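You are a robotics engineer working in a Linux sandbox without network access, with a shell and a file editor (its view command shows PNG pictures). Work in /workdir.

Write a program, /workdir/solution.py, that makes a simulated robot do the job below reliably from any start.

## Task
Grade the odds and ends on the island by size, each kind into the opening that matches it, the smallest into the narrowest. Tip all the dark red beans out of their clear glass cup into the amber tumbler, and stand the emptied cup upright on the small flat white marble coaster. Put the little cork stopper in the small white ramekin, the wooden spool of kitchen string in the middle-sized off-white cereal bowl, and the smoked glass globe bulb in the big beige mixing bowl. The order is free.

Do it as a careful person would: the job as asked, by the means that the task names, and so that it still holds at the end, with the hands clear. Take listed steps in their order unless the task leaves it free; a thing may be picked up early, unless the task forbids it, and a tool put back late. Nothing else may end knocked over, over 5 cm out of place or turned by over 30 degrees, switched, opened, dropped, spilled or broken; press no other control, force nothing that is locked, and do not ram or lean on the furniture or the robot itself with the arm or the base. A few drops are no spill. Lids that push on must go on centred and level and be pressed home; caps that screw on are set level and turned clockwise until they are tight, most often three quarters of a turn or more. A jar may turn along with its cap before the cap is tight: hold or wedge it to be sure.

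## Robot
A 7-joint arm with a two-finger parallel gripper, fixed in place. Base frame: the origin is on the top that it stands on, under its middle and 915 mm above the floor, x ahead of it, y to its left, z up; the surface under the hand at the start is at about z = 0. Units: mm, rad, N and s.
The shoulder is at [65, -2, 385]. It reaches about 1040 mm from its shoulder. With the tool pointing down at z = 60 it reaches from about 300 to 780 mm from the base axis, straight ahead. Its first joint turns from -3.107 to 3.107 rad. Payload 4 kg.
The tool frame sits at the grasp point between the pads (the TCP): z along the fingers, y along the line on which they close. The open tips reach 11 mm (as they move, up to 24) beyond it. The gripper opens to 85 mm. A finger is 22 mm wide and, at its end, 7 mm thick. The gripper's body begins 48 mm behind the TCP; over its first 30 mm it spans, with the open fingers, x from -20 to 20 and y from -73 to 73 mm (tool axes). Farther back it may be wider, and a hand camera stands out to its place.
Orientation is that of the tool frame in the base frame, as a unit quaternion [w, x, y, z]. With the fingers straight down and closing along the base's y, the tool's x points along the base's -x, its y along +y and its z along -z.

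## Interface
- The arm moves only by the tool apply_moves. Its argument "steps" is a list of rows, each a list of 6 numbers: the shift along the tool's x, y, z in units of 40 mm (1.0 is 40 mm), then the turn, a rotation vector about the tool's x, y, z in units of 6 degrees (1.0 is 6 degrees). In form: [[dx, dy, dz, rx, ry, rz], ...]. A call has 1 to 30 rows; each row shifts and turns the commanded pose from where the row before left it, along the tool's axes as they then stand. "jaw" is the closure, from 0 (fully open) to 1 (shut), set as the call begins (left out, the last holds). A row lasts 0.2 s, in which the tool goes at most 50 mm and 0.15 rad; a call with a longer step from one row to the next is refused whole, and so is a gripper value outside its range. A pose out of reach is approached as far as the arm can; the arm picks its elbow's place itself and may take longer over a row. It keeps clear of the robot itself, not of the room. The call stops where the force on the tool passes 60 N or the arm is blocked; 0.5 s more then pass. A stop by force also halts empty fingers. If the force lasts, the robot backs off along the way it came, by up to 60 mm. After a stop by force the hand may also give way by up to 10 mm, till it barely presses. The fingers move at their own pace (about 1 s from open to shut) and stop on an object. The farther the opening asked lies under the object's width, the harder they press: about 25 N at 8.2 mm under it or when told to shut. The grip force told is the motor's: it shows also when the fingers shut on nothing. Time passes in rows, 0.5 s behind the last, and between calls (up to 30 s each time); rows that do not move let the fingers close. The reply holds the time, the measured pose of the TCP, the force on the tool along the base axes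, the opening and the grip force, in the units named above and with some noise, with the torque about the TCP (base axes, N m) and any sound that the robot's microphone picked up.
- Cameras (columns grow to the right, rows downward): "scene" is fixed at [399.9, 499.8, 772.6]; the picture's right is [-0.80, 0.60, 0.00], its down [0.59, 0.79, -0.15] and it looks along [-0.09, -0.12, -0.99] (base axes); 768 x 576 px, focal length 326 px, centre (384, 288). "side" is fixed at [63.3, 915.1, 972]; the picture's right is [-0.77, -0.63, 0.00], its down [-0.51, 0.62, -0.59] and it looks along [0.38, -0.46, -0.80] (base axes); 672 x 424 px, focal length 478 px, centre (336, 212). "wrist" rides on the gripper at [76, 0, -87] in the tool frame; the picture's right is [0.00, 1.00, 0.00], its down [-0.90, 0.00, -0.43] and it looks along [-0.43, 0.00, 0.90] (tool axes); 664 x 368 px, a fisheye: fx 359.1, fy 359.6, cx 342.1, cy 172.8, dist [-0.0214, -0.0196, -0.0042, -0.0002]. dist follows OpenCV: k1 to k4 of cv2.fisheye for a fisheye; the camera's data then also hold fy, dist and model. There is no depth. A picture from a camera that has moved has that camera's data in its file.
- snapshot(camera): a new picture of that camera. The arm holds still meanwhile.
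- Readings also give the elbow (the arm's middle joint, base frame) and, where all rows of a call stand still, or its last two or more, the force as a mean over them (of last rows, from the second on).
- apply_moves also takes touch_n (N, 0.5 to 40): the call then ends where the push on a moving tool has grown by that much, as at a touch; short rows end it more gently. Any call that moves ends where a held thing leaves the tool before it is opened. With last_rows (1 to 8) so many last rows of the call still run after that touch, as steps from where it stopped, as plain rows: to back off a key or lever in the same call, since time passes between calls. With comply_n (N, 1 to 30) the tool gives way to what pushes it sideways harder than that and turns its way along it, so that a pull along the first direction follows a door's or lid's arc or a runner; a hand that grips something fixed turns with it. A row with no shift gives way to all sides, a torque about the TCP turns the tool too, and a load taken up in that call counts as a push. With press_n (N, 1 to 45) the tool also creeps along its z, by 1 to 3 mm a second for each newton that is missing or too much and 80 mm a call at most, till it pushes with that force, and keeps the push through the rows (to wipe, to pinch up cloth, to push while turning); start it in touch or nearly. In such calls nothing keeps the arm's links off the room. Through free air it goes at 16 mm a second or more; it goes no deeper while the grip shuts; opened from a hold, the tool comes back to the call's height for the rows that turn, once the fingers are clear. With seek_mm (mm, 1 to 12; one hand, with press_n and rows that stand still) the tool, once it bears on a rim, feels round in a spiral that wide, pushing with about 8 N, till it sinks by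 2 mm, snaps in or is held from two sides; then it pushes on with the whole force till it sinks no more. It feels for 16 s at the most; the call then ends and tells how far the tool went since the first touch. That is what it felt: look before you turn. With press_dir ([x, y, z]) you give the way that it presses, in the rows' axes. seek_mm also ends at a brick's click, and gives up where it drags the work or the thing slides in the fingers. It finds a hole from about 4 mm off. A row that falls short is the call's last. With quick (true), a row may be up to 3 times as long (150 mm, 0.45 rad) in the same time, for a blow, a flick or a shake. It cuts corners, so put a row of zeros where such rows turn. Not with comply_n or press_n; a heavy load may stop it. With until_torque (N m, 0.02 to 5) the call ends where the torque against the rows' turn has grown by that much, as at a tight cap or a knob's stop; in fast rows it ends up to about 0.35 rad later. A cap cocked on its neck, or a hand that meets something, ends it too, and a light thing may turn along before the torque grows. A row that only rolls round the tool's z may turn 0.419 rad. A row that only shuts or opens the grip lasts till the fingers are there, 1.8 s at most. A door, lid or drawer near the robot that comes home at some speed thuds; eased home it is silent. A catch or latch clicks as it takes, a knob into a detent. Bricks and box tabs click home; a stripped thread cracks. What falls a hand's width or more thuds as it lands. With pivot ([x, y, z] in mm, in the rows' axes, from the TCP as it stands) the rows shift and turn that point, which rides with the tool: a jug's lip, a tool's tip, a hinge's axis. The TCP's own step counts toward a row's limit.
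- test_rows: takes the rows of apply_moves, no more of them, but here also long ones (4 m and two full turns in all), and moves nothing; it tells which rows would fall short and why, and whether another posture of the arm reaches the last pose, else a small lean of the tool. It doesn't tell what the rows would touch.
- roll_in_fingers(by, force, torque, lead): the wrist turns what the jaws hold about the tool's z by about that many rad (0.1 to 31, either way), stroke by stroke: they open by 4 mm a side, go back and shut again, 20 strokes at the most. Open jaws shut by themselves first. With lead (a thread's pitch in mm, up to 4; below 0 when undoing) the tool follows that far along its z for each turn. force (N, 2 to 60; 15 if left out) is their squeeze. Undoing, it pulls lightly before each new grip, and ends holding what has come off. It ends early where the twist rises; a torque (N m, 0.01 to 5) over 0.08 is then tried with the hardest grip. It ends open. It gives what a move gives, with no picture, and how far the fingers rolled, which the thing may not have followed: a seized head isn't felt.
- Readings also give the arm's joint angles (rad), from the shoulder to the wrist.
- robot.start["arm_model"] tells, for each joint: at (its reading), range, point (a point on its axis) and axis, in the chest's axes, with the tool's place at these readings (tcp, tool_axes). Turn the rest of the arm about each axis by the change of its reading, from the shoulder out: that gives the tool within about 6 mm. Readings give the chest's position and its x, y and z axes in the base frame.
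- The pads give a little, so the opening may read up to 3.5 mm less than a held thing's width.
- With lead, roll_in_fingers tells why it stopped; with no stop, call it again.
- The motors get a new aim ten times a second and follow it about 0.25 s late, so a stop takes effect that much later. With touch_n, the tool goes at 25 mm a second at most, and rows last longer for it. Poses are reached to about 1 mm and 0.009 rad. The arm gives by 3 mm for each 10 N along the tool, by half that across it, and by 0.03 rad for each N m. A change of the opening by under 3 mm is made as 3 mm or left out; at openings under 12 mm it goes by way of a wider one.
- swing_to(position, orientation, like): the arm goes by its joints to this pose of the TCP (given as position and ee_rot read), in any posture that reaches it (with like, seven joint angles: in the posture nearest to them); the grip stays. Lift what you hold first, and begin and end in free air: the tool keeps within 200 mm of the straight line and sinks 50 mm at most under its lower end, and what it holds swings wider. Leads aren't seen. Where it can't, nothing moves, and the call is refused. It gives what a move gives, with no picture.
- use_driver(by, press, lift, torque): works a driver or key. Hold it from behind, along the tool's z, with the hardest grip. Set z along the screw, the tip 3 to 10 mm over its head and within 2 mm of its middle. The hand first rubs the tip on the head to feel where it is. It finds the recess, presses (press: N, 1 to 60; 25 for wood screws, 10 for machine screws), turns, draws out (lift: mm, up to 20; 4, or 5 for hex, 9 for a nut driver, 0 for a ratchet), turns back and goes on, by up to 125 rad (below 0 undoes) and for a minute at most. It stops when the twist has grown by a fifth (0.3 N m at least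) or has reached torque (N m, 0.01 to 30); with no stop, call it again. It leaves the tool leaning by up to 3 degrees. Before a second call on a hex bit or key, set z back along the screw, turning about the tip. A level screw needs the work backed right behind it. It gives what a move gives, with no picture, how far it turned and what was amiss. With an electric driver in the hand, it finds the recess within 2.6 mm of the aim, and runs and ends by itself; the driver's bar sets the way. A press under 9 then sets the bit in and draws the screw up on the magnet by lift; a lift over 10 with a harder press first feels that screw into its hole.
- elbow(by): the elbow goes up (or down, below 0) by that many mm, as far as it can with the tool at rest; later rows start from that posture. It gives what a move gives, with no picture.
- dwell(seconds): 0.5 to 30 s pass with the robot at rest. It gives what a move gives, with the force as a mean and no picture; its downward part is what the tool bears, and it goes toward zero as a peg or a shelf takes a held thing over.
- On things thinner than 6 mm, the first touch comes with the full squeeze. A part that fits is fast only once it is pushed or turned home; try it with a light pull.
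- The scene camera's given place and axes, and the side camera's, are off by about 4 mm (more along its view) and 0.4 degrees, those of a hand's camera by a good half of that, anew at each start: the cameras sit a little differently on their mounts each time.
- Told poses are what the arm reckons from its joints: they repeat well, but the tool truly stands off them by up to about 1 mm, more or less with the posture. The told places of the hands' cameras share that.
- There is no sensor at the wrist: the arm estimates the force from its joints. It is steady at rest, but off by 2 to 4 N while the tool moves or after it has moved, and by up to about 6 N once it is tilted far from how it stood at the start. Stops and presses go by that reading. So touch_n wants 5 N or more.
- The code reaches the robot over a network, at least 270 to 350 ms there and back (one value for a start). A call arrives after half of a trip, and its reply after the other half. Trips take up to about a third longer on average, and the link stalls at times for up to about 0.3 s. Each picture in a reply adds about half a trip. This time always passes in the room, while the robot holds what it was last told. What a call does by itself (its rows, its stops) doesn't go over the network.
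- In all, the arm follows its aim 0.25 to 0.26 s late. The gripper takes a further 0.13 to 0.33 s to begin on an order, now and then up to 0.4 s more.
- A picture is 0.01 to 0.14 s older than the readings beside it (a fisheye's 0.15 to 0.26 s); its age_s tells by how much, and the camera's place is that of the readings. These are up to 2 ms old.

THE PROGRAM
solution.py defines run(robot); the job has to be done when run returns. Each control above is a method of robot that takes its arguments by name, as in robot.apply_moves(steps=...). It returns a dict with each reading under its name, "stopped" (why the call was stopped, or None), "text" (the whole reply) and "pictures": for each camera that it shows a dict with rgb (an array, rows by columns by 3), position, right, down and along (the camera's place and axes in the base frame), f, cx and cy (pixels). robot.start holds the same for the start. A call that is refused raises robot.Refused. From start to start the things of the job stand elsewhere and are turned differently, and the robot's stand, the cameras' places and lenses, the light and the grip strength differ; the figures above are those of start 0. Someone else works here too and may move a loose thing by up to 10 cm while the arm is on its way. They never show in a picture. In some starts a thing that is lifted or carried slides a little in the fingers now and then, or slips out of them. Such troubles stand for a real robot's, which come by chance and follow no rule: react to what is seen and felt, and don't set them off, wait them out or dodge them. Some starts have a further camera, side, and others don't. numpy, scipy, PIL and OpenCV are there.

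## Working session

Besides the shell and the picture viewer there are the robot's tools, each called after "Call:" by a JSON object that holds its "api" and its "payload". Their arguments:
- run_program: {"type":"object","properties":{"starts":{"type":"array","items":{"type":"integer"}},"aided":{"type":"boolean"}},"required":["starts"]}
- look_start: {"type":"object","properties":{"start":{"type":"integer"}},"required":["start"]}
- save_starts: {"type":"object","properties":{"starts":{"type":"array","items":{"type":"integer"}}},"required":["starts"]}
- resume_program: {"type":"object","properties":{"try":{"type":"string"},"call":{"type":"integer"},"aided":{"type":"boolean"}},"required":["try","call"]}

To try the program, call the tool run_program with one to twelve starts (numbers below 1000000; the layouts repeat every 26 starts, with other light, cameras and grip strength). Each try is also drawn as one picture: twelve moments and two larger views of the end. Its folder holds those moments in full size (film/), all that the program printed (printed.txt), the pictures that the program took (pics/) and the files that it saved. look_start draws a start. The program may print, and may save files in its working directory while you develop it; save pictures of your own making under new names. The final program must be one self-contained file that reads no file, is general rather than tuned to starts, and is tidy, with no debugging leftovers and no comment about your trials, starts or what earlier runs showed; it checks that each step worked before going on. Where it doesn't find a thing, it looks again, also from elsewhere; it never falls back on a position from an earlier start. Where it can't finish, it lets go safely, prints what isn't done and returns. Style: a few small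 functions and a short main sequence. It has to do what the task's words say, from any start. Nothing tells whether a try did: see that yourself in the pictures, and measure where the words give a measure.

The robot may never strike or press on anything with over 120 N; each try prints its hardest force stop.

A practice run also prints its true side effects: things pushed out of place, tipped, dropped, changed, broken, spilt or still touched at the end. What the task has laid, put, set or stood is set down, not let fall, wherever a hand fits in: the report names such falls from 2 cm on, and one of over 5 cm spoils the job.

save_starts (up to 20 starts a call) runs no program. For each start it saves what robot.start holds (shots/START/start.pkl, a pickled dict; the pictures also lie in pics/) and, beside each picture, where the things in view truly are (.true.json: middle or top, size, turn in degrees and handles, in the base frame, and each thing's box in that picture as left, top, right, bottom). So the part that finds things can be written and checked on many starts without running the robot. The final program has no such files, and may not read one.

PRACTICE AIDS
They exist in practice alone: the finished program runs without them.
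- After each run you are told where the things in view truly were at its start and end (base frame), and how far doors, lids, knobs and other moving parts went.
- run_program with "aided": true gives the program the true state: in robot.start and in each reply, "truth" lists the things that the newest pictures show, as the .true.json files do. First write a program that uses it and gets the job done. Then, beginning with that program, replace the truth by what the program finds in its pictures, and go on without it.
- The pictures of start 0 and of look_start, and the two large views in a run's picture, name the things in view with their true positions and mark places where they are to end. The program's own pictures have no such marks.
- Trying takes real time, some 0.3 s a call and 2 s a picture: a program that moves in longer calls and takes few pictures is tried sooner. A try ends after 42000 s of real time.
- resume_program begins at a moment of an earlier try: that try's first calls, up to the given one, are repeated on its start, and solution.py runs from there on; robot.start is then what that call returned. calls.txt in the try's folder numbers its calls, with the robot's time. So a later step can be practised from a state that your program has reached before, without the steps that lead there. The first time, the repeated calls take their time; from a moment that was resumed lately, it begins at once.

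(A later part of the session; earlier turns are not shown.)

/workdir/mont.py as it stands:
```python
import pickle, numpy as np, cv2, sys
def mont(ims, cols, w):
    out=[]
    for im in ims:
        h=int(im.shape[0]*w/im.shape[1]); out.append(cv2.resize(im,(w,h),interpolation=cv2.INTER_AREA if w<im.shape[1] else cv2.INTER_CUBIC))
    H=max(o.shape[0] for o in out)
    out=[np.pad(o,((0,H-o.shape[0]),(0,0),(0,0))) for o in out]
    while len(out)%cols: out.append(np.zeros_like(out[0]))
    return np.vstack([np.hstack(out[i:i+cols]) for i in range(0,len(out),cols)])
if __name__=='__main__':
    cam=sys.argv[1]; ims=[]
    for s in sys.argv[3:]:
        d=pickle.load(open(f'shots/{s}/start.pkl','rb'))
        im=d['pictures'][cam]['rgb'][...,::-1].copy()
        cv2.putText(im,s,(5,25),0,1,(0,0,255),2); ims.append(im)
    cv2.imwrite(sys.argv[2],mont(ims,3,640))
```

View /workdir/v/end_last.png

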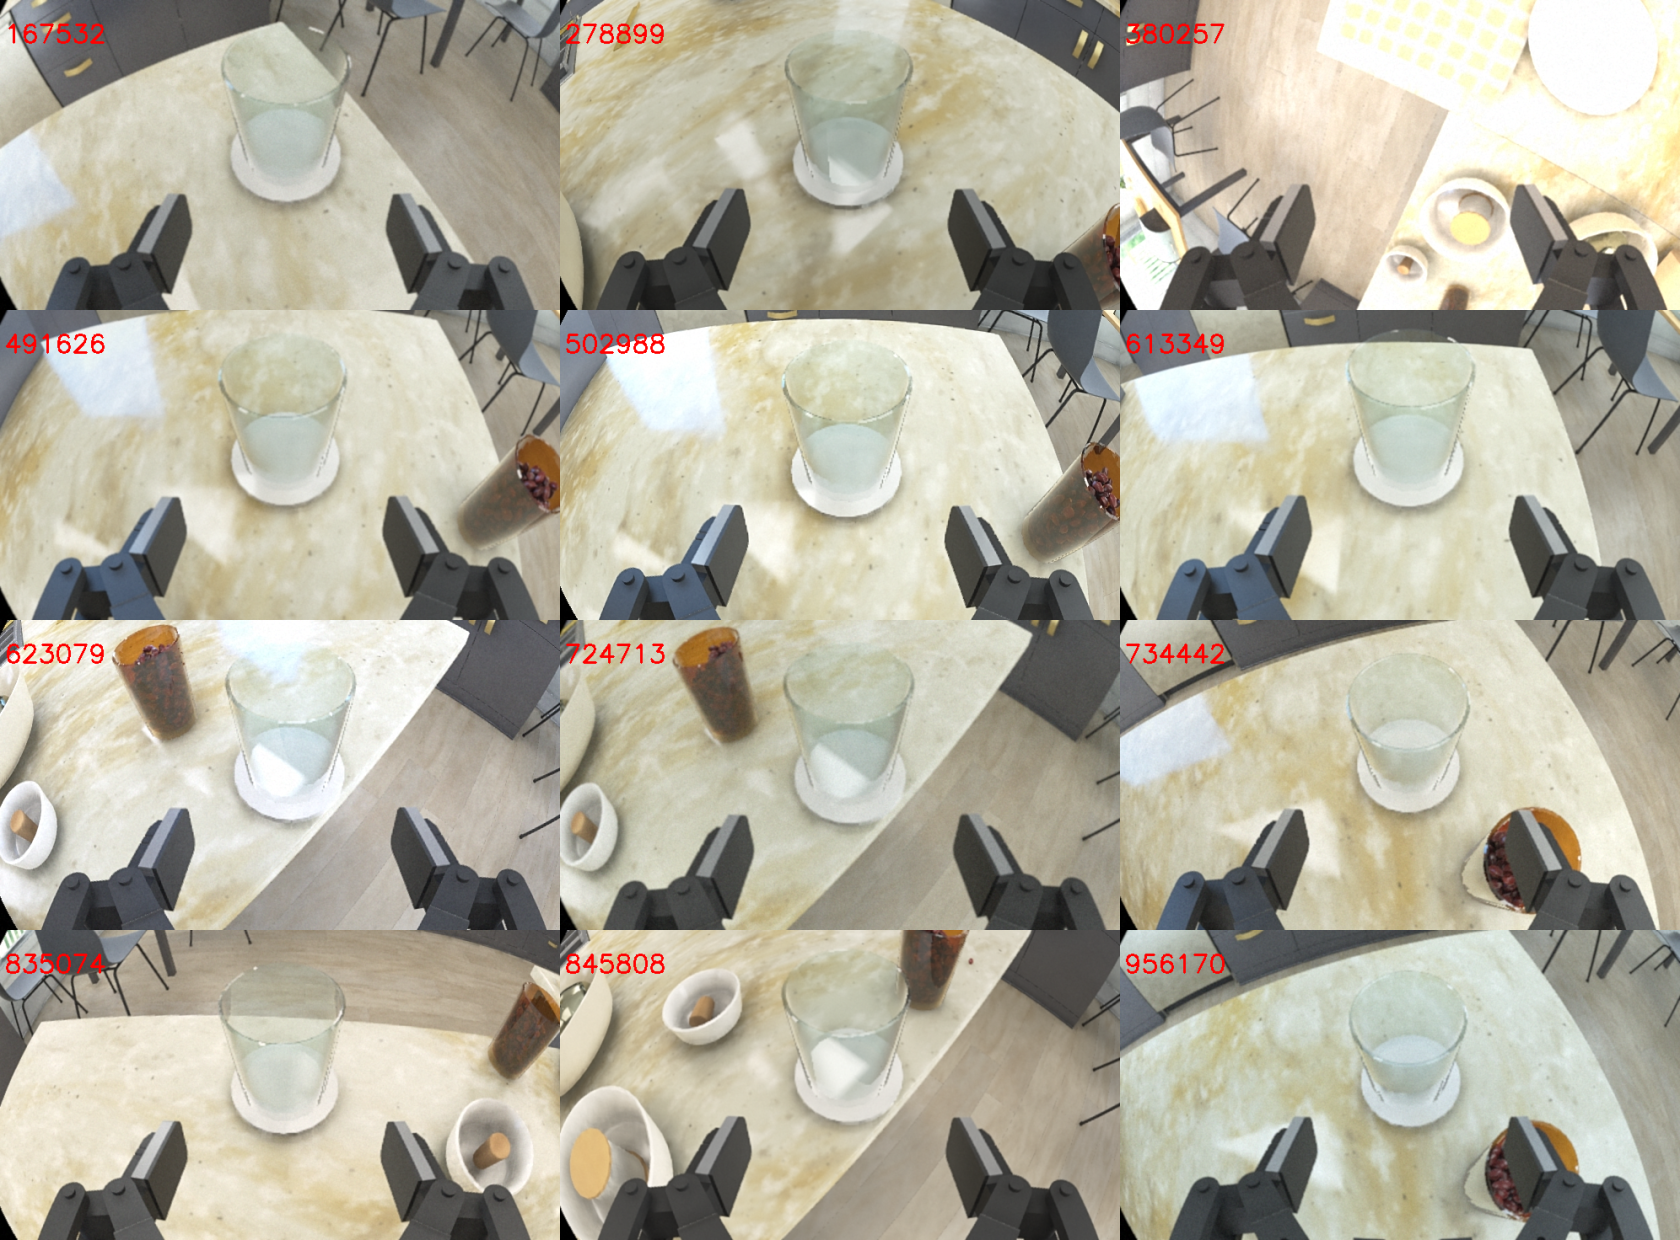

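View /workdir/v/end_scene.png

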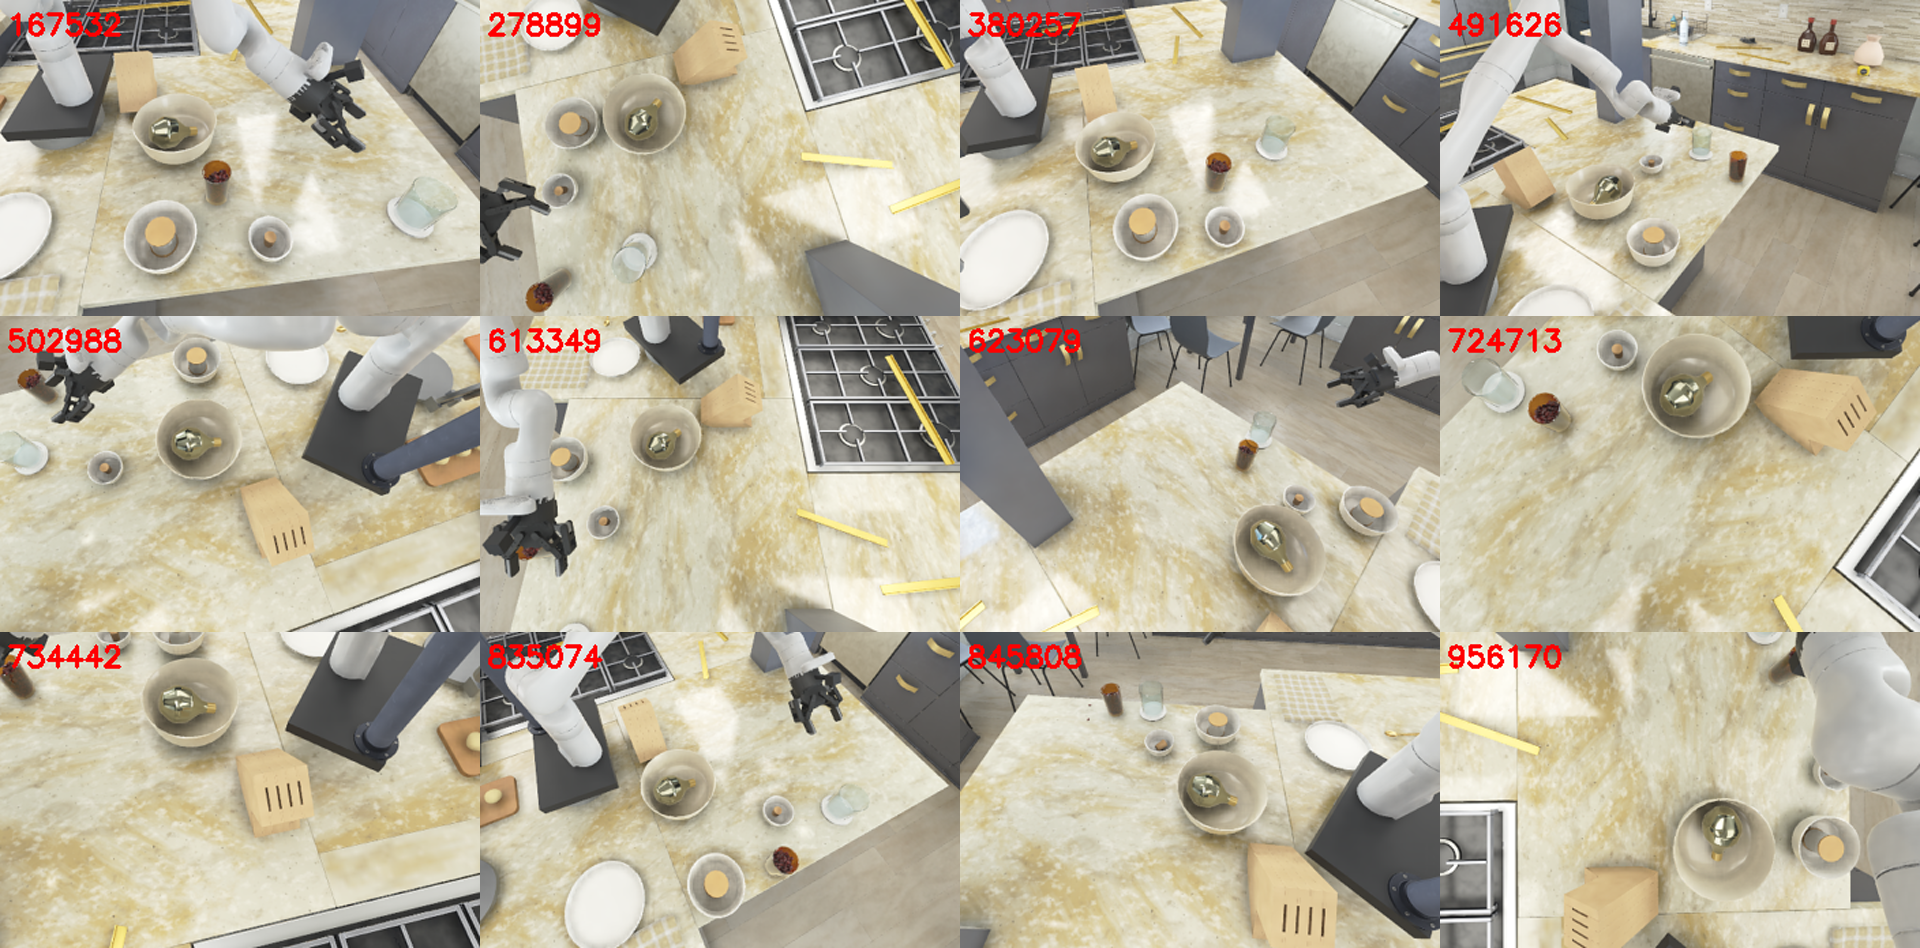

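```bash
cd /workdir && cat src/a_head.py src/e_scene.py
```

```text
"""Grade the bulb, the spool and the cork into their bowls, and tip the beans into the tumbler.

Things are found by their rims and colours in pictures from several sides, and found once more from
close by before the hand gets to them. Each move is first tried on a model of the arm. A step that
does not work out raises Setback; the hand then draws clear, looks anew and tries again.
"""

import contextlib
import copy
import functools
import itertools
from collections import namedtuple

import cv2
import numpy as np
from scipy.optimize import least_squares
from scipy.spatial.transform import Rotation

deg = np.radians
UP = np.array([0.0, 0.0, 1.0])

CUP, TUMBLER, COASTER = "bean cup", "amber tumbler", "coaster"
CORK, SPOOL, BULB = "cork", "spool", "bulb"
RAMEKIN, CEREAL, MIXING = "ramekin", "cereal bowl", "mixing bowl"
PLACE_FOR = {BULB: MIXING, SPOOL: CEREAL, CORK: RAMEKIN, CUP: COASTER}

# The radius and height (mm) of each thing's top edge, the height at which its colour shows best,
# its lightness, yellowness and redness against the marble, and the least score that counts as seen.
Kind = namedtuple("Kind", "name radius height level colour least")
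BEANS = ((-9, -0.4), (-0.3, 0.2), (0.06, 9))
KINDS = {kind.name: kind for kind in (
    Kind(CUP, 38.5, 100, 40, BEANS, 0.15),
    Kind(TUMBLER, 31, 100, 100, ((-0.9, -0.1), (0.14, 0.9), (0.04, 0.5)), 0.26),
    Kind(SPOOL, 29.5, 60, 60, ((-0.35, 0.15), (0.14, 0.4), (0.025, 0.11)), 0.38),
    Kind(MIXING, 108.5, 90, 60, ((-0.3, 0.25), (-0.03, 0.1), (-0.02, 0.035)), 0.28),
    Kind(CEREAL, 71.5, 60, 60, ((-0.2, 0.4), (-0.2, -0.02), (-0.03, 0.03)), 0.35),
    Kind(RAMEKIN, 44.5, 40, 40, ((-0.25, 0.4), (-0.2, -0.025), (-0.03, 0.03)), 0.38),
    Kind(COASTER, 48, 8, 8, ((0.02, 0.6), (-0.25, -0.04), (-0.06, 0.04)), 0.38),
    Kind(BULB, 44, 42, 42, ((-9, -0.2), (-0.05, 0.3), (-0.15, -0.015)), 0.14),
    Kind(CORK, 11.5, 34, 34, ((-0.5, 0.1), (0.08, 0.32), (0.055, 0.18)), 0.3),
)}
EMPTY_CUP = KINDS[CUP]._replace(height=104, colour=((-9, 9),) * 3, least=0.3)  # on the top or on the coaster
WOOD = ((-0.5, 0.2), (0.07, 0.4), (0.0, 0.12))
DARK = ((-9, -0.3), (-9, 0.0), (-9, 9))
STRING = ((0.0, 0.7), (-0.25, -0.015), (-0.04, 0.035))
FLANGE = ((-0.6, 0.3), (0.07, 0.45), (0.015, 0.15))

# A thing on its side: the height at which it is judged, the least score that counts as seen, and patches
# that have a colour or lack it, each with its middle and its half size along and across the thing's axis.
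Lying = namedtuple("Lying", "level least patches")
LYING = {
    SPOOL: Lying(51, 0.11, [((0, 0), (22, 21), STRING, True),
                            *(((along, 0), (2.5, 20), FLANGE, True) for along in (-30, 30)),
                            *(((along, 0), (2.5, 20), STRING, False) for along in (-30, 30))]),
    CORK: Lying(14, 0.37, [((0, 0), (17, 11), KINDS[CORK].colour, True),
                           *(((0, across), (15, 4), KINDS[CORK].colour, False) for across in (-20, 20)),
                           *(((along, 0), (4, 9), KINDS[CORK].colour, False) for along in (-30, 30))]),
}
HOLLOW = {RAMEKIN: 36, CEREAL: 58, MIXING: 92}
FLOOR = {RAMEKIN: 6, CEREAL: 7, MIXING: 8, COASTER: 8}
BULB_LENGTH, BULB_TILT = 130, deg(19)
BULB_NECK = ((-96, 12), (-75, 12), (-68, 12.5), (-60, 15), (-52, 20))

# Openings (mm): to come at a thing, the least and the most that mean it is held, and to let go of it.
Jaws = namedtuple("Jaws", "wide least most release")
JAWS = {BULB: Jaws(85, 18, 88, 85), SPOOL: Jaws(85, 48, 66, 74), CORK: Jaws(52, 12, 40, 36), CUP: Jaws(85, 64, 81, 85)}

FOREARM = (50, 52, 55, 65, 80, 100)  # radii of the balls kept clear from the wrist to the elbow
SHOULDER_LIMIT = 30.0  # N m of the arm's own weight up to which it lifts the full cup with ease
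MOST_SLIDE = 18  # mm that the cup may have slid in the fingers when it is tipped
HAND_ROOM = 220  # mm round the fingers within which a glass may be in the hand's way
TRIES = 5


class Setback(Exception):
    """A step did not work out; the text says why."""
# ---------------------------------------------------------------- the scene

# From where the island is looked over: bearing from the middle of the things, radius, height, pitch, twist.
OUTLOOKS = [(turn_by, 450, 370, deg(70), 0) for turn_by in (-0.6, -0.2, 0.2, 0.6)]
OUTLOOKS += [(0.4, 580, 340, deg(70), -1.4)]
OUTLOOKS += [(turn_by, 650, 330, deg(50), 0) for turn_by in (0.45, 0.15, -0.15, -0.45)]
OUTLOOKS += [(-0.4, 580, 340, deg(70), 1.4)]


class Scene:
    """Where the things stand, as they were last seen."""

    def __init__(self, arm):
        self.arm, self.mount = arm, np.eye(4)
        self.poses, self.clutter = {}, []
        self.filled, self.lying, self.poured = set(), set(), False
        self.doubted = set()  # missed by a close look
        self.unmoved = set()  # missed by a close look, but then found in the same place from elsewhere

    def kind(self, name):
        return EMPTY_CUP if name == CUP and self.poured else KINDS[name]

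    def place(self, name):
        return self.poses[name][:3, 3] * (1, 1, 0)

    def places(self, *skip):
        return {name: self.place(name) for name in self.poses if name not in skip}

    def support(self, place):
        """The bowl or the coaster under a place, if there is one."""
        known = [name for name in FLOOR if name in self.poses]
        return next((name for name in known if apart(place, self.place(name)) < KINDS[name].radius), None)

    def obstacles(self, *skip):
        tubes = list(self.clutter)
        for name in self.poses.keys() - set(skip):
            kind, (x, y, z) = KINDS[name], self.poses[name][:3, 3]
            if name == BULB and name in self.lying:
                tubes += [(x, y, 0, 46, 90), (*carried(self.poses[name], np.array([(-72, 0, 0)]))[0, :2], 0, 26, 45)]
            elif name in {BULB} | self.filled & {MIXING} and BULB not in self.lying:
                tubes.append((x, y, 0, kind.radius + 1, BULB_LENGTH + FLOOR[MIXING]))
            elif name in self.filled:
                tubes.append((x, y, 0, kind.radius + 1, kind.height + 8))
            else:
                tubes.append((x, y, HOLLOW.get(name, 0), kind.radius + 1, z + kind.height + 1))
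        return tubes

    def look(self, load=()):
        """A view from the hand, without the fingers and the balls of a load."""
        fingers = [(x, y, z, 1.35 * radius + 2) for x, y, z, radius in hand_balls(self.arm.opening) if z > -85]
        hiding = np.array([*fingers, *load])
        hiding[:, :3] = carried(self.arm.pose, hiding[:, :3])
        view = View(self.arm.robot.snapshot(camera="wrist")["pictures"]["wrist"], hiding)
        return view.moved(view.pose @ self.mount)

    def fixed_views(self):
        robot = self.arm.robot
        cameras = ("scene", "side") if "side" in robot.start["pictures"] else ("scene",)
        return [View(robot.snapshot(camera=camera)["pictures"][camera]) for camera in cameras]

    def middle_bearing(self, views):
        """The bearing of the middle of the things, from a rough search if they are not known yet."""
        places = self.places().values()
        if len(places) < 5:
            ahead = self.arm.foot + 600 * heading(self.arm.bearing(self.arm.pose[:3, 3]))
            places = [search(views, kind, ahead, 750, 5, {})[1] for kind in KINDS.values() if kind.name != CORK]
        return np.median([self.arm.bearing(place) for place in places])

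    def tour(self, bearing, farther):
        """Views of the island from each outlook that the empty hand gets to."""
        views = []
        for turn_by, radius, height, pitch, twist in OUTLOOKS:
            place = self.arm.foot + (radius + farther) * heading(bearing + turn_by) + height * UP
            pose = frame(place, aim(bearing + turn_by, pitch) @ yaw(twist))
            if not views:
                self.arm.rise(300)
                self.arm.swing(pose, self.arm.posture(pose))
            with contextlib.suppress(Setback):
                self.arm.travel(pose, hand_balls(85), self.obstacles())
                views.append(self.look())
        self.arm.lift_elbow()
        return views

    def calibrated(self, views, places):
        """Work out how the hand camera sits on its mount, and correct its views by that."""
        offset = camera_offset(views, places)
        self.mount = self.mount @ offset
        return [view.moved(view.pose @ offset) for view in views]

    def survey(self, names, needed):
        """Look the island over for the named things, and again from elsewhere while a needed one is missing."""
        kinds, fixed, moving = [self.kind(name) for name in names], self.fixed_views(), []
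        bearing = self.middle_bearing(fixed + [self.look()])
        for shift, farther in ((0, 0), (0.35, 40), (-0.35, -60)):
            moving += self.tour(bearing + shift, farther)
            fixed += self.fixed_views()
            where = self.arm.foot + 620 * heading(bearing + shift), 620 + 400 * abs(shift), self.places(*names)
            moving = self.calibrated(moving, find_things(moving + fixed, kinds, *where))
            found = find_things(moving + fixed, kinds, *where)
            if CUP in found and self.support(found[CUP]) == COASTER:
                found[COASTER] = self.place(COASTER)  # the cup that was stood on it covers it
            if found.keys() >= needed:
                break
        for name, place in found.items():
            self.settle(name, moving, place)
        self.clutter = tall_clutter(moving + fixed, self.arm.foot + 560 * heading(bearing), self.places())
        for name in needed - found.keys():
            self.poses.pop(name, None)

    def fit(self, name, views, near):
        """How well a thing shows close to a pose, and its exact pose."""
        floor, place = frame(near[2, 3] * UP), near[:3, 3] * (1, 1, 0)
        if name == BULB and name in self.lying:
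            return bulb_pose(views, near, 0)
        views = [view.within(floor) for view in views]
        if name in self.lying:
            score, pose = lying_pose(views, name, frame(place, near[:3, :3]), 16, 1, {})
            return score, floor @ pose
        score, place = pinpoint(views, KINDS[name], place, 14)
        return score, floor @ frame(place)

    def settle(self, name, views, near):
        """Note a thing's exact pose from views that show it near a place."""
        floor = frame(FLOOR.get(self.support(near), 0) * (name in PLACE_FOR) * UP)
        pose = lying_bulb(views, near) if name == BULB else None
        toppled = name in LYING and search(views, KINDS[name], near, 15, 3, {})[0] < 0.8 * KINDS[name].least
        self.lying.discard(name)
        if toppled or pose is not None:
            self.lying.add(name)
        if pose is None:
            pose = self.fit(name, views, floor @ frame(near))[1]
        if name not in self.poses or np.abs(pose - self.poses[name]).max() > 6:
            self.unmoved.discard(name)
        elif name in self.doubted:
            self.unmoved.add(name)
        self.doubted.discard(name)
        self.poses[name] = pose

    def look_round(self, name, balls, load=()):
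        """Find one thing again from three sides above its last place, wider apart to see past a load."""
        near, views = self.place(name), []
        pitch = deg(np.interp(apart(near, self.arm.foot), (450, 950), (75, 40)))
        above = frame(near + 80 * UP, aim(self.arm.bearing(near), pitch))
        self.arm.lift_elbow()
        for aside in (-220, 0, 220) if len(load) else (-150, 0, 150):
            with contextlib.suppress(Setback):
                self.arm.travel(above @ frame((55, aside, -190)), balls, self.obstacles())
                views.append(self.look(load))
        found = find_things(views + self.fixed_views(), [self.kind(name)], near, 160, self.places(name))
        if not views or not found:
            raise Setback(f"the {name} is not to be seen")
        self.settle(name, views, found[name])

    def confirm(self, name, views, slack=0):
        """Make sure that a thing is still in its place, and correct that place by what is more than the slack."""
        near = self.poses[name]
        score, pose = self.fit(name, views, near)
        if name in self.lying:
            there = score > (0.47 if name == BULB else LYING[name].least)
        else:
            views = [view.within(frame(near[2, 3] * UP)) for view in views]
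            kind, others = self.kind(name), self.places(name, CUP, COASTER)
            here, around = (search(views, kind, pose[:3, 3], reach, 2, others)[0] for reach in (10, 115))
            there = score > np.interp(here / (around + 1e-9), (0.5, 0.8, 1), (0.55, 0.34, 0.2))
        if there and apart(pose[:3, 3], near[:3, 3]) < 13:
            shift = beyond((pose - near)[:3, 3], slack)
            self.poses[name] = frame(near[:3, 3] + shift, pose[:3, :3]) if shift.any() else near
        else:
            self.doubt(name)

    def doubt(self, name):
        if name not in self.unmoved:
            self.doubted.add(name)
            raise Setback(f"the {name} is not where it was")

    def watch_glasses(self, views, within=np.inf):
        """Make sure that no view shows a tall glass away from its known place, within some distance of the hand."""
        glasses = ({TUMBLER} if self.poured else {CUP, TUMBLER}) & self.poses.keys()
        for view, name in itertools.product(views, glasses):
            kind, known = KINDS[name], self.place(name)
            score, place = search([view], kind, known, 110, 3, self.places(name))
            sight_line = view.line_through(place + kind.level * UP, np.linspace(0, kind.height, 21))
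            moved = score > 0.7 * kind.least and apart(sight_line, known).min() > kind.radius
            if moved and apart(place, self.arm.pose[:3, 3]) < within:
                self.doubt(name)

    def look_ahead(self, name, slack=0, within=np.inf):
        """Make sure of a thing's place and of the glasses before the hand goes on to it; the hand's view."""
        view = self.look()
        self.confirm(name, [view], slack)
        self.watch_glasses([view, *self.fixed_views()], within)
        return view
```

```bash
cd /workdir && cat src/d_sight.py
```

```text
# ---------------------------------------------------------------- pictures

class View:
    """A picture as lightness, yellowness and redness against the marble, less what some balls hide."""

    def __init__(self, picture, hiding=()):
        self.lens, self.on_hand = picture, "dist" in picture
        self.pose = frame(picture["position"], np.array([picture["right"], picture["down"], picture["along"]]).T)
        rgb = cv2.GaussianBlur(picture["rgb"].astype(np.float32), (0, 0), 0.7)
        clear = (cv2.blur(rgb, (9, 9)).max(2) > 6).astype(np.uint8)
        for ball in hiding:
            ray = ball[:3] - self.pose[:3, 3]
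            if unit(ray) @ self.pose[:3, 2] > 0.3:
                size = picture["f"] * np.arcsin(min(ball[3] / np.linalg.norm(ray), 1))
                cv2.circle(clear, self.pixels(ball[:3]).astype(int).tolist(), int(size), 0, -1)
        red, green, blue = np.moveaxis(np.log(rgb + 10), -1, 0)
        tones = np.dstack([(red + green + blue) / 3, green - blue, red - 1.3 * green + 0.3 * blue])
        tones -= np.median(tones[clear > 0], 0)
        self.layers = np.dstack([tones, cv2.erode(clear, np.ones((9, 9)))]).astype(np.float32)

    def moved(self, pose):
        view = copy.copy(self)
        view.pose = pose
        return view

    def within(self, pose):
        """The view with places given in the axes of a pose."""
        return self.moved(np.linalg.inv(pose) @ self.pose)

    def pixels(self, points):
        lens = self.lens
        x, y, z = np.moveaxis(((points - self.pose[:3, 3]) @ self.pose[:3, :3]).astype(np.float32), -1, 0)
        scale = 1 / np.maximum(z, 1)
        if self.on_hand:
            out = np.hypot(x, y) + 1e-6
            angle = np.minimum(np.arctan2(out, z), 1.3)
            scale = angle * np.polyval(np.float32([*lens["dist"][::-1], 1]), angle * angle) / out
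        return np.stack([lens["cx"] + lens["f"] * x * scale, lens["cy"] + lens.get("fy", lens["f"]) * y * scale], -1)

    def line_through(self, point, heights):
        """The places at some heights that lie behind or before a point in the picture."""
        ray = point - self.pose[:3, 3]
        return point + np.outer(heights - point[2], ray / ray[2])

    def sample(self, points):
        """The tones at a sheet of points, and which of them are in sight."""
        layers = cv2.remap(self.layers, self.pixels(points).astype(np.float32), None, cv2.INTER_LINEAR)
        return layers[..., :3], layers[..., 3]


def likeness(tones, colour):
    """How well tones lie within a colour's ranges, from 0 to 1."""
    low, high = np.float32(colour).T
    return np.clip(0.5 + np.minimum(tones - low, high - tones) / np.float32([0.12, 0.04, 0.024]), 0, 1).prod(-1)


def spread(layer, kernel):
    return cv2.filter2D(layer, -1, kernel, borderType=cv2.BORDER_CONSTANT)


def ring_match(view, places, step, radius, height):
    """How much of a level circle round each place shows as an edge, and how much of it is in sight."""
    x, y, _ = np.moveaxis(grid((0, 0), radius + 2.5 * step, step), -1, 0)
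    ring, doubled = np.exp(-((np.hypot(x, y) - radius) / step) ** 2), 2 * np.arctan2(y, x)
    ring /= ring.sum()
    tones, seen = view.sample(places + height * UP)
    gx, gy = (cv2.Sobel(tones * np.float32([1, 1.5, 2]), -1, *order, scale=1 / 8) for order in ((1, 0), (0, 1)))
    seen = cv2.erode(seen, np.ones((3, 3)))
    scale = seen / ((gx * gx + gy * gy).sum(-1) + 0.012 ** 2)
    match = spread((gx * gx - gy * gy).sum(-1) * scale, ring * np.cos(doubled))
    match += spread((2 * gx * gy).sum(-1) * scale, ring * np.sin(doubled))
    if not view.on_hand:
        match = cv2.dilate(match, np.ones((5, 5)))
    return match, spread(seen, ring)


def colour_match(view, places, step, radius, height, colour):
    """How much of a level disc round each place has a colour, and how much of it is in sight."""
    disc = np.float32(apart(grid((0, 0), radius, step), 0 * UP) < radius)
    tones, seen = view.sample(places + height * UP)
    return [spread(layer, disc / disc.sum()) for layer in (likeness(tones, colour) * seen, seen)]


def evidence(views, kind, places, step):
    """For each place, the share of a thing's top edge and of its colour that the views show there."""
    edge, edge_seen, colour, colour_seen = sum(
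        (1 if view.on_hand else 0.4) * np.array([
            *ring_match(view, places, step, kind.radius, kind.height),
            *colour_match(view, places, step, 0.8 * kind.radius, kind.level, kind.colour)])
        for view in views)
    doubt = 0.15 * np.sqrt(len(views))
    return np.maximum(edge, 0) / (edge_seen + doubt), colour / (colour_seen + doubt)


def summit(score, places):
    """The highest score, and the middle of the peak that has it."""
    top = np.unravel_index(score.argmax(), score.shape)
    weight = np.maximum(score - 0.85 * score[top], 1e-9) * (apart(places, places[top]) < 5)
    return float(score[top]), np.tensordot(weight, places, 2) / weight.sum()


def colour_share(views, places, colour):
    """For each place, the share of the views in which it shows a colour."""
    samples = [view.sample(places) for view in views]
    shown = sum(likeness(tones, colour) * seen for tones, seen in samples)
    return shown / (sum(seen for _, seen in samples) + 0.15 * np.sqrt(len(views)))


def free_for(name, places, taken):
    """At which places a thing can be, given the places of others: clear of them, or one in the other's hollow."""
    free = np.ones(places.shape[:-1], bool)
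    for other, place in taken.items():
        small, large = sorted((name, other), key=lambda thing: thing in HOLLOW)
        inside = HOLLOW.get(large, 0) - KINDS[small].radius if small in (BULB, SPOOL, CORK) else 0
        distance = apart(places, place)
        free &= (distance < inside) | (distance > KINDS[name].radius + KINDS[other].radius - 8)
    return free


def search(views, kind, centre, reach, step, taken):
    """How well a thing shows within reach of a centre, and its likeliest place beside the places taken."""
    places = grid(centre, reach + kind.radius + 4 * step, step)
    edge, colour = evidence(views, kind, places, step)
    allowed = free_for(kind.name, places, taken) & (apart(places, centre) < reach)
    return summit(edge * (0.15 + colour) * allowed, places)


def pinpoint(views, kind, near, reach=12):
    """How well a thing's top edge shows close to a place, and exactly where."""
    step = np.clip(min(np.linalg.norm(view.pose[:3, 3] - near - kind.height * UP) for view in views) / 330, 0.4, 1.3)
    places = grid(near, reach + kind.radius + 4 * step, step)
    edge, seen = sum(np.array(ring_match(view, places, step, kind.radius, kind.height)) for view in views)
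    return summit(edge / (seen + 0.15) * (apart(places, near) < reach), places)


def lying_pose(views, name, near, reach, step, taken):
    """How well a thing shows on its side within reach of a pose, and its own pose, with x along its axis."""
    (level, _, patches), places = LYING[name], grid(near[:3, 3], reach + 40, step)
    allowed = free_for(name, places, taken) & (apart(places, near[:3, 3]) < reach)
    shares = {colour: colour_share(views, places + level * UP, colour) for colour in {patch[2] for patch in patches}}
    fits = []
    for axes in near[:3, :3] @ yaw(deg(np.arange(-90, 90, 5 * step))):
        score, offsets = allowed, (grid((0, 0), 38, step) @ axes)[..., :2]
        for middle, half, colour, wanted in patches:
            box = np.clip((half - np.abs(offsets - middle)) / step + 0.5, 0, 1).prod(-1)
            share = spread(shares[colour], box / box.sum())
            score = score * (share if wanted else (1 - share) ** 2)
        fits.append((*summit(score, places), axes))
    score, place, axes = max(fits, key=lambda fit: fit[0])
    return score, frame(place, axes)


def camera_offset(views, places):
    """The error in the hand camera's mounting that makes its views agree on where the rims are."""
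    sightings = []
    for view in views:
        for name in places.keys() - {BULB}:
            score, place = pinpoint([view], KINDS[name], places[name], 15)
            if score > 0.4:
                sightings.append((name, view.pose, place + KINDS[name].height * UP))
    if len(sightings) < 10:
        return np.eye(4)
    names, poses, rims = map(np.array, zip(*sightings))
    rays = np.einsum("nij,ni->nj", poses[:, :3, :3], rims - poses[:, :3, 3])
    same = names[:, None] == names

    def offset(values):
        return frame(values[:3], turn(values[3:], 1 / 500))

    def misses(values):
        cameras = poses @ offset(values)
        lines = np.einsum("nij,nj->ni", cameras[:, :3, :3], rays)
        points = cameras[:, :3, 3] + lines * ((rims - cameras[:, :3, 3]) / lines)[:, 2:]
        return np.r_[(points - same @ points / same.sum(1, keepdims=True)).ravel(), values / 2.5]

    return offset(least_squares(misses, np.zeros(6), loss="soft_l1").x)


def find_things(views, kinds, centre, reach, taken):
    """The places of those of the things that the views show, standing or on their sides."""
    found = {}
    for kind in kinds:
        score, place = search(views, kind, centre, reach, 3, taken | found)
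        if score > kind.least:
            found[kind.name] = place
        elif kind.name in LYING:
            score, pose = lying_pose(views, kind.name, frame(centre), reach, 3, taken | found)
            if score > LYING[kind.name].least:
                found[kind.name] = pose[:3, 3]
    return found


def bulb_outline(view, poses):
    """For poses of the bulb (origin in the globe, cap along -x): the contrast round its globe and
    along its neck, each with the number of its points that are in sight."""
    centre, axis = poses[:, None, :3, 3], poses[:, None, :3, 0]
    ray = unit(centre - view.pose[:3, 3])
    across = unit(np.cross(axis, ray))
    angles, lengths = deg(np.linspace(-125, 125, 36))[:, None], np.tile(np.linspace(-92, -54, 11), 2)[:, None]
    outward = np.cos(angles) * np.cross(ray, across) + np.sin(angles) * across
    sides = np.repeat([1, -1], 11)[:, None] * across
    globe = centre + KINDS[BULB].radius * outward
    neck = centre + lengths * axis + np.interp(lengths, *zip(*BULB_NECK)) * sides
    sums = []
    for points, normals, tone in ((globe, 2 * outward, (-7, 7, 0)), (neck, 3 * sides, (-1, 10, 0))):
        (inside, seen), (outside, also_seen) = view.sample(points - normals), view.sample(points + normals)
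        contrast = np.tanh((inside - outside) @ np.float32(tone))
        sums.append([(contrast * seen * also_seen).sum(1), (seen * also_seen).sum(1)])
    return np.array(sums)


def bulb_pose(views, near, swing):
    """How well the bulb's outline shows close to a pose, turned by up to a swing, and the pose that fits it."""
    for half, step, turns in ((15, 3, np.arange(-swing, swing + 0.01, 0.07)), (4, 1, np.linspace(-0.09, 0.09, 13))):
        places = grid(near[:3, 3], half, step).reshape(-1, 1, 3) + KINDS[BULB].height * UP
        poses = frame(places, yaw(turns) @ near[:3, :3]).reshape(-1, 4, 4)
        sums = sum(bulb_outline(view, poses) for view in views)
        scores = (sums[:, 0] / (sums[:, 1] + 4)).mean(0)
        near = poses[scores.argmax()]
    return scores.max(), near


def lying_bulb(views, near):
    """The pose of the bulb close to a place: down on its cap unless clearly level, or None if it stands cap up."""
    (on_cap, tilted), (on_globe, level) = (bulb_pose(views, frame(near, nod(-tilt)), np.pi) for tilt in (BULB_TILT, 0))
    if bulb_pose(views, frame(near, nod(np.pi / 2)), 0)[0] > max(on_cap, on_globe):
        return None
    return level if on_globe > on_cap + 0.07 else tilted


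def cup_slip(view, cup, swivels):
    """How the held cup has slid from a pose and swivelled between the pads, as its rim shows it."""
    rim, fits = frame(KINDS[CUP].height * UP), []
    for slide, swivel in itertools.product(range(-42, 15, 2), swivels):
        tilt = rim @ frame(axes=nod(deg(swivel))) @ np.linalg.inv(rim)
        score, place = pinpoint([view.within(cup @ frame(slide * UP) @ tilt)], KINDS[CUP], 0 * UP)
        fits.append((score - 0.002 * abs(slide) - 0.006 * abs(swivel), frame(beyond(place + slide * UP, 2)) @ tilt))
    score, slip = max(fits, key=lambda fit: fit[0])
    return slip if score > 0.25 else np.eye(4)


def coloured_area(view, pose, radius, colour):
    """The square millimetres of a disc round a pose that show a colour."""
    places = grid((0, 0), radius, 1)
    tones, seen = view.within(pose).sample(places)
    return ((likeness(tones, colour) > 0.5) * seen * (apart(places, 0 * UP) < radius)).sum()


def bare_top(views, places):
    """Which places show the same veins in two views, so that nothing stands on them."""
    veins = []
    for view in views:
        tones, seen = view.sample(places)
        layer = tones[..., 1] - 0.5 * tones[..., 0]
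        layer = cv2.GaussianBlur(layer, (0, 0), 1) - cv2.GaussianBlur(layer, (0, 0), 4)
        veins.append(cv2.erode(seen, np.ones((9, 9))) * layer / np.sqrt(cv2.blur(layer * layer, (9, 9)) + 0.004 ** 2))
    return np.any([cv2.blur(a * b, (15, 15)) > 0.55 for a, b in itertools.combinations(veins, 2)], 0)


def tall_clutter(views, centre, taken):
    """Tubes round what else stands on the top: wooden things are knife-block high, dark ones may be walls."""
    places = grid(centre, 680, 2.5)
    unknown = ~bare_top([view for view in views if view.on_hand], places) & (apart(places, 0 * UP) > 200)
    for name, place in taken.items():
        unknown &= apart(places, place) > KINDS[name].radius + 10
    tubes = []
    for colour, top, nearest in ((WOOD, 190, 0), (DARK, 450, 450)):
        share = colour_share(views, places + 110 * UP, colour)
        solid = np.uint8(unknown & (share > 0.55) & (apart(places, 0 * UP) > nearest))
        solid = cv2.dilate(cv2.erode(solid, np.ones((15, 15))), np.ones((21, 21)))
        tubes += [(x, y, 0, 24, top) for x, y, _ in places[::12, ::12][solid[::12, ::12] > 0]]
    return tubes
```

```bash
cd /workdir && cat runs/046_start380257/printed.txt | head -30; ls runs/046_start380257/pics | head -120 | grep png | tr '\n' ' '; echo; head -90 runs/046_start380257/calls.txt | cut -c1-110 | tail -50; cat runs/046_start845808/printed.txt; ls runs/046_start845808
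```

```text
spool: the spool is not in the cereal bowl
spool: the cereal bowl is not to be seen
spool: the cereal bowl is not to be seen
spool: the cereal bowl is not to be seen
spool: the cereal bowl is not to be seen
spool: the cereal bowl is not to be seen
spool: the cereal bowl is not to be seen
spool: the cereal bowl is not to be seen
spool: the cereal bowl is not to be seen
spool: the cereal bowl is not to be seen
not done: the spool is not in its place (cereal bowl)
000_scene.png 000_side.png 000_wrist.png 001_scene.png 002_side.png 003_wrist.png 007_wrist.png 009_wrist.png 012_wrist.png 014_wrist.png 017_wrist.png 020_wrist.png 022_wrist.png 025_wrist.png 027_wrist.png 030_wrist.png 031_scene.png 032_side.png 035_wrist.png 037_wrist.png 040_wrist.png 041_scene.png 042_side.png 043_scene.png 044_side.png 047_wrist.png 048_scene.png 049_side.png 051_wrist.png 052_scene.png 053_side.png 060_scene.png 061_side.png 069_wrist.png 070_scene.png 071_side.png 076_wrist.png 077_scene.png 078_side.png 080_wrist.png 081_scene.png 082_side.png 088_wrist.png 089_scene.png 090_side.png 092_wrist.png 093_scene.png 094_side.png 100_wrist.png 103_scene.png 104_side.png 105_wrist.png 109_wrist.png 111_wrist.png 114_wrist.png 116_wrist.png 118_wrist.png 121_wrist.png 123_wrist.png 125_wrist.png 
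41 98.3 s apply_moves
42 98.8 s snapshot
43 99.4 s snapshot
44 100.1 s snapshot
45 103.8 s apply_moves
46 106.0 s apply_moves
47 108.4 s apply_moves
48 112.8 s apply_moves
49 113.3 s snapshot
50 113.9 s snapshot
51 118.5 s apply_moves
52 119.5 s apply_moves
53 124.0 s apply_moves
54 125.5 s apply_moves
55 127.9 s apply_moves
56 128.3 s snapshot
57 129.0 s snapshot
58 129.6 s snapshot
59 132.0 s elbow
60 139.1 s apply_moves
61 141.0 s apply_moves
62 141.6 s snapshot
63 142.3 s snapshot
64 142.9 s snapshot
65 144.9 s apply_moves
66 145.3 s snapshot
67 145.9 s snapshot
68 146.5 s snapshot
69 150.3 s apply_moves
70 152.7 s apply_moves
71 155.2 s apply_moves
72 161.5 s apply_moves
73 162.0 s snapshot
74 162.7 s snapshot
75 163.4 s snapshot
76 167.8 s apply_moves
77 168.2 s snapshot
78 168.9 s snapshot
79 169.6 s snapshot
80 171.2 s apply_moves
81 175.5 s apply_moves
82 177.0 s apply_moves
83 179.4 s apply_moves
84 179.8 s snapshot
85 182.3 s apply_moves
86 183.9 s apply_moves
87 184.3 s snapshot
88 184.9 s snapshot
89 185.6 s snapshot
90 187.2 s apply_moves
cork: the fingers did not close on the cork
calls.txt
film
film.png
pics
printed.txt
solution.py
```

```bash
cd /workdir && python -c "
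import cv2,glob,numpy as np
from mont import mont
d='runs/046_start845808'
ps=sorted(glob.glob(d+'/pics/*wrist.png'))[-6:]
print(ps)
ims=[cv2.imread(p) for p in ps]
cv2.imwrite('v/a.png',mont(ims,2,800))
"
```

```text
['runs/046_start845808/pics/187_wrist.png', 'runs/046_start845808/pics/191_wrist.png', 'runs/046_start845808/pics/194_wrist.png', 'runs/046_start845808/pics/211_wrist.png', 'runs/046_start845808/pics/217_wrist.png', 'runs/046_start845808/pics/224_wrist.png']
```

View /workdir/v/a.png

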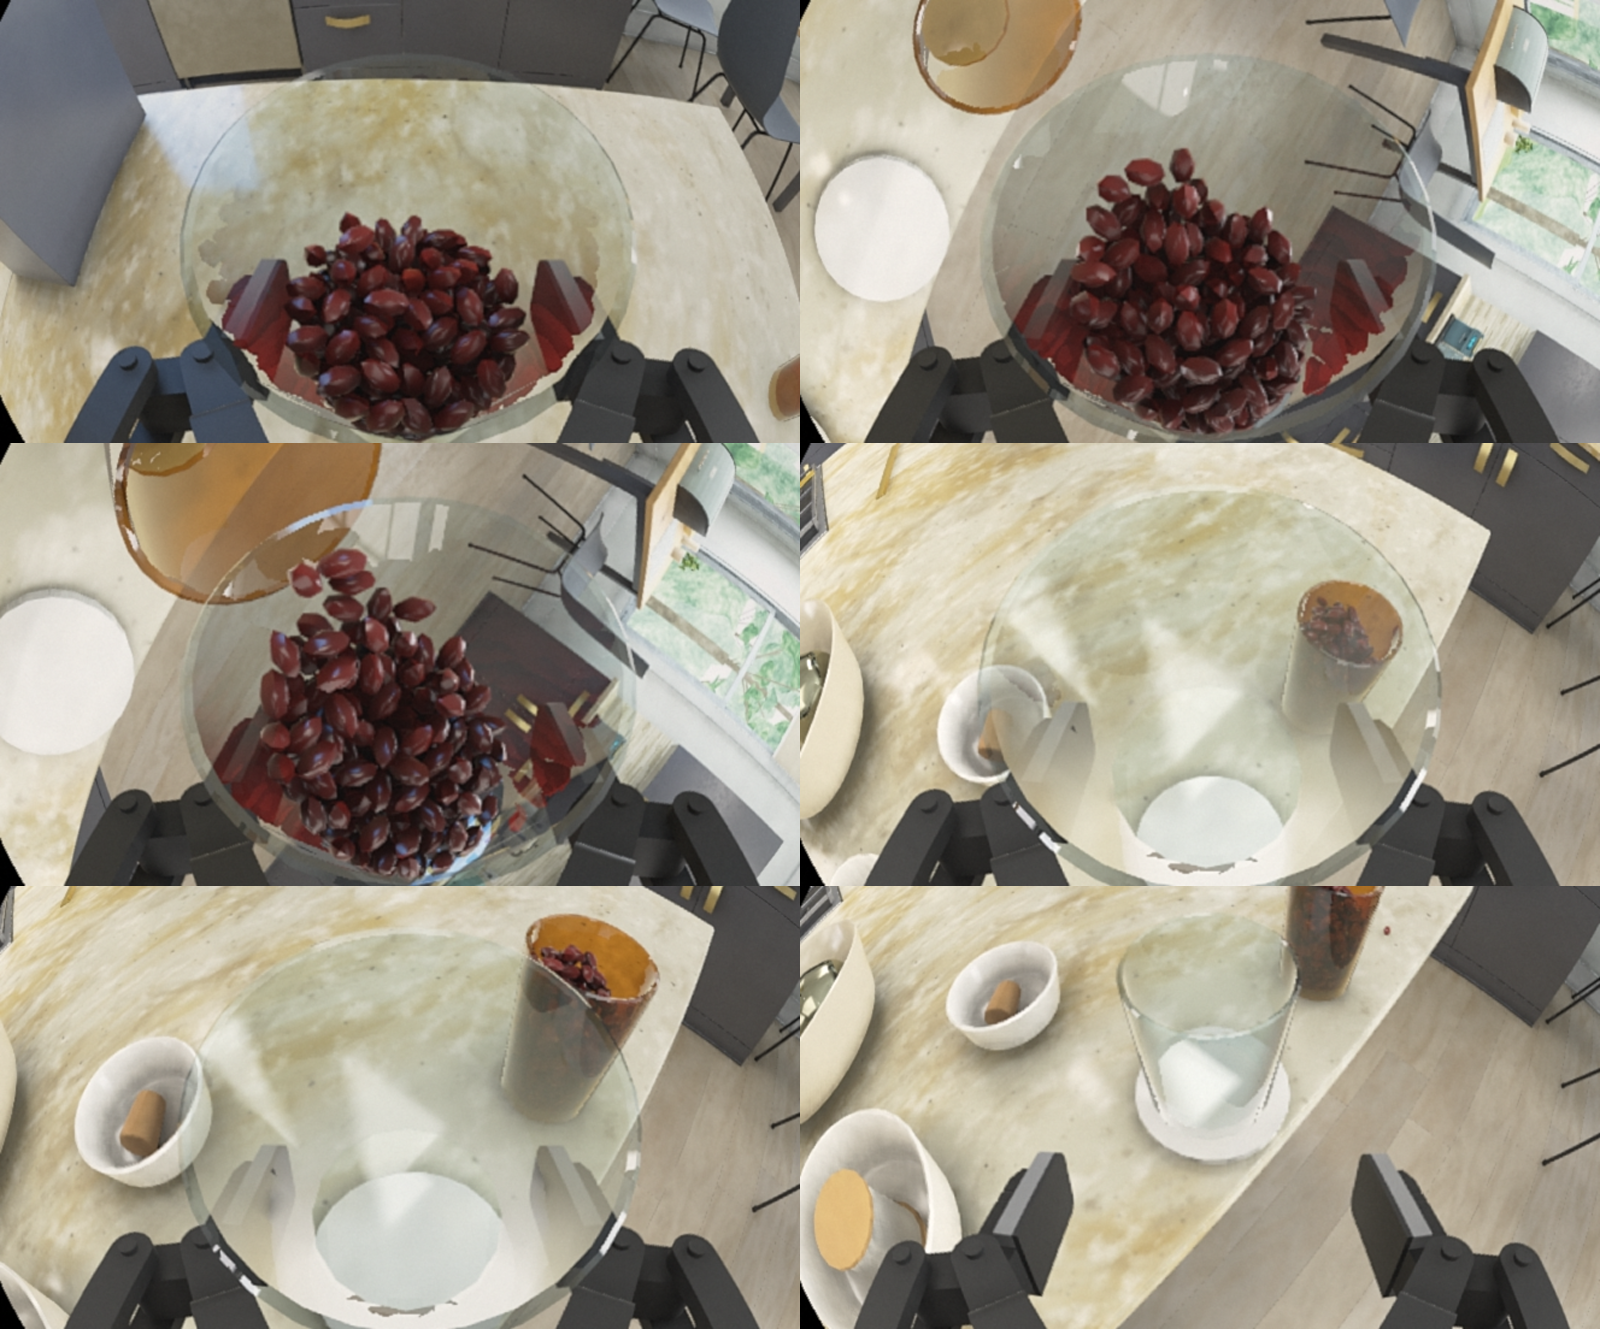

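```bash
cd /workdir && ls runs/046_start845808/film; ls runs/046_start845808/pics | tail -20 | grep png; python -c "
import cv2,glob,numpy as np
from mont import mont
d='runs/046_start845808'
a=cv2.imread(sorted(glob.glob(d+'/film/11_*.png'))[-1]); print(a.shape)
h,w=a.shape[:2]
a=a[int(h*.28):int(h*.55),int(w*.3):int(w*.6)]
b=cv2.imread(sorted(glob.glob(d+'/pics/*scene.png'))[-1])
d='runs/046_start380257'
ims=[a,b]+[cv2.imread(d+f'/pics/{k}_wrist.png') for k in ('092','100','105','114')]
cv2.imwrite('v/a.png',mont(ims,2,800))
"
```

```text
00_0s.png
01_34s.png
02_80s.png
03_97s.png
04_127s.png
05_147s.png
06_182s.png
07_223s.png
08_271s.png
09_353s.png
10_393s.png
11_422s.png
187_wrist.png
191_wrist.png
194_wrist.png
211_wrist.png
213_scene.png
214_side.png
217_wrist.png
218_scene.png
219_side.png
224_wrist.png
(400, 640, 3)
```

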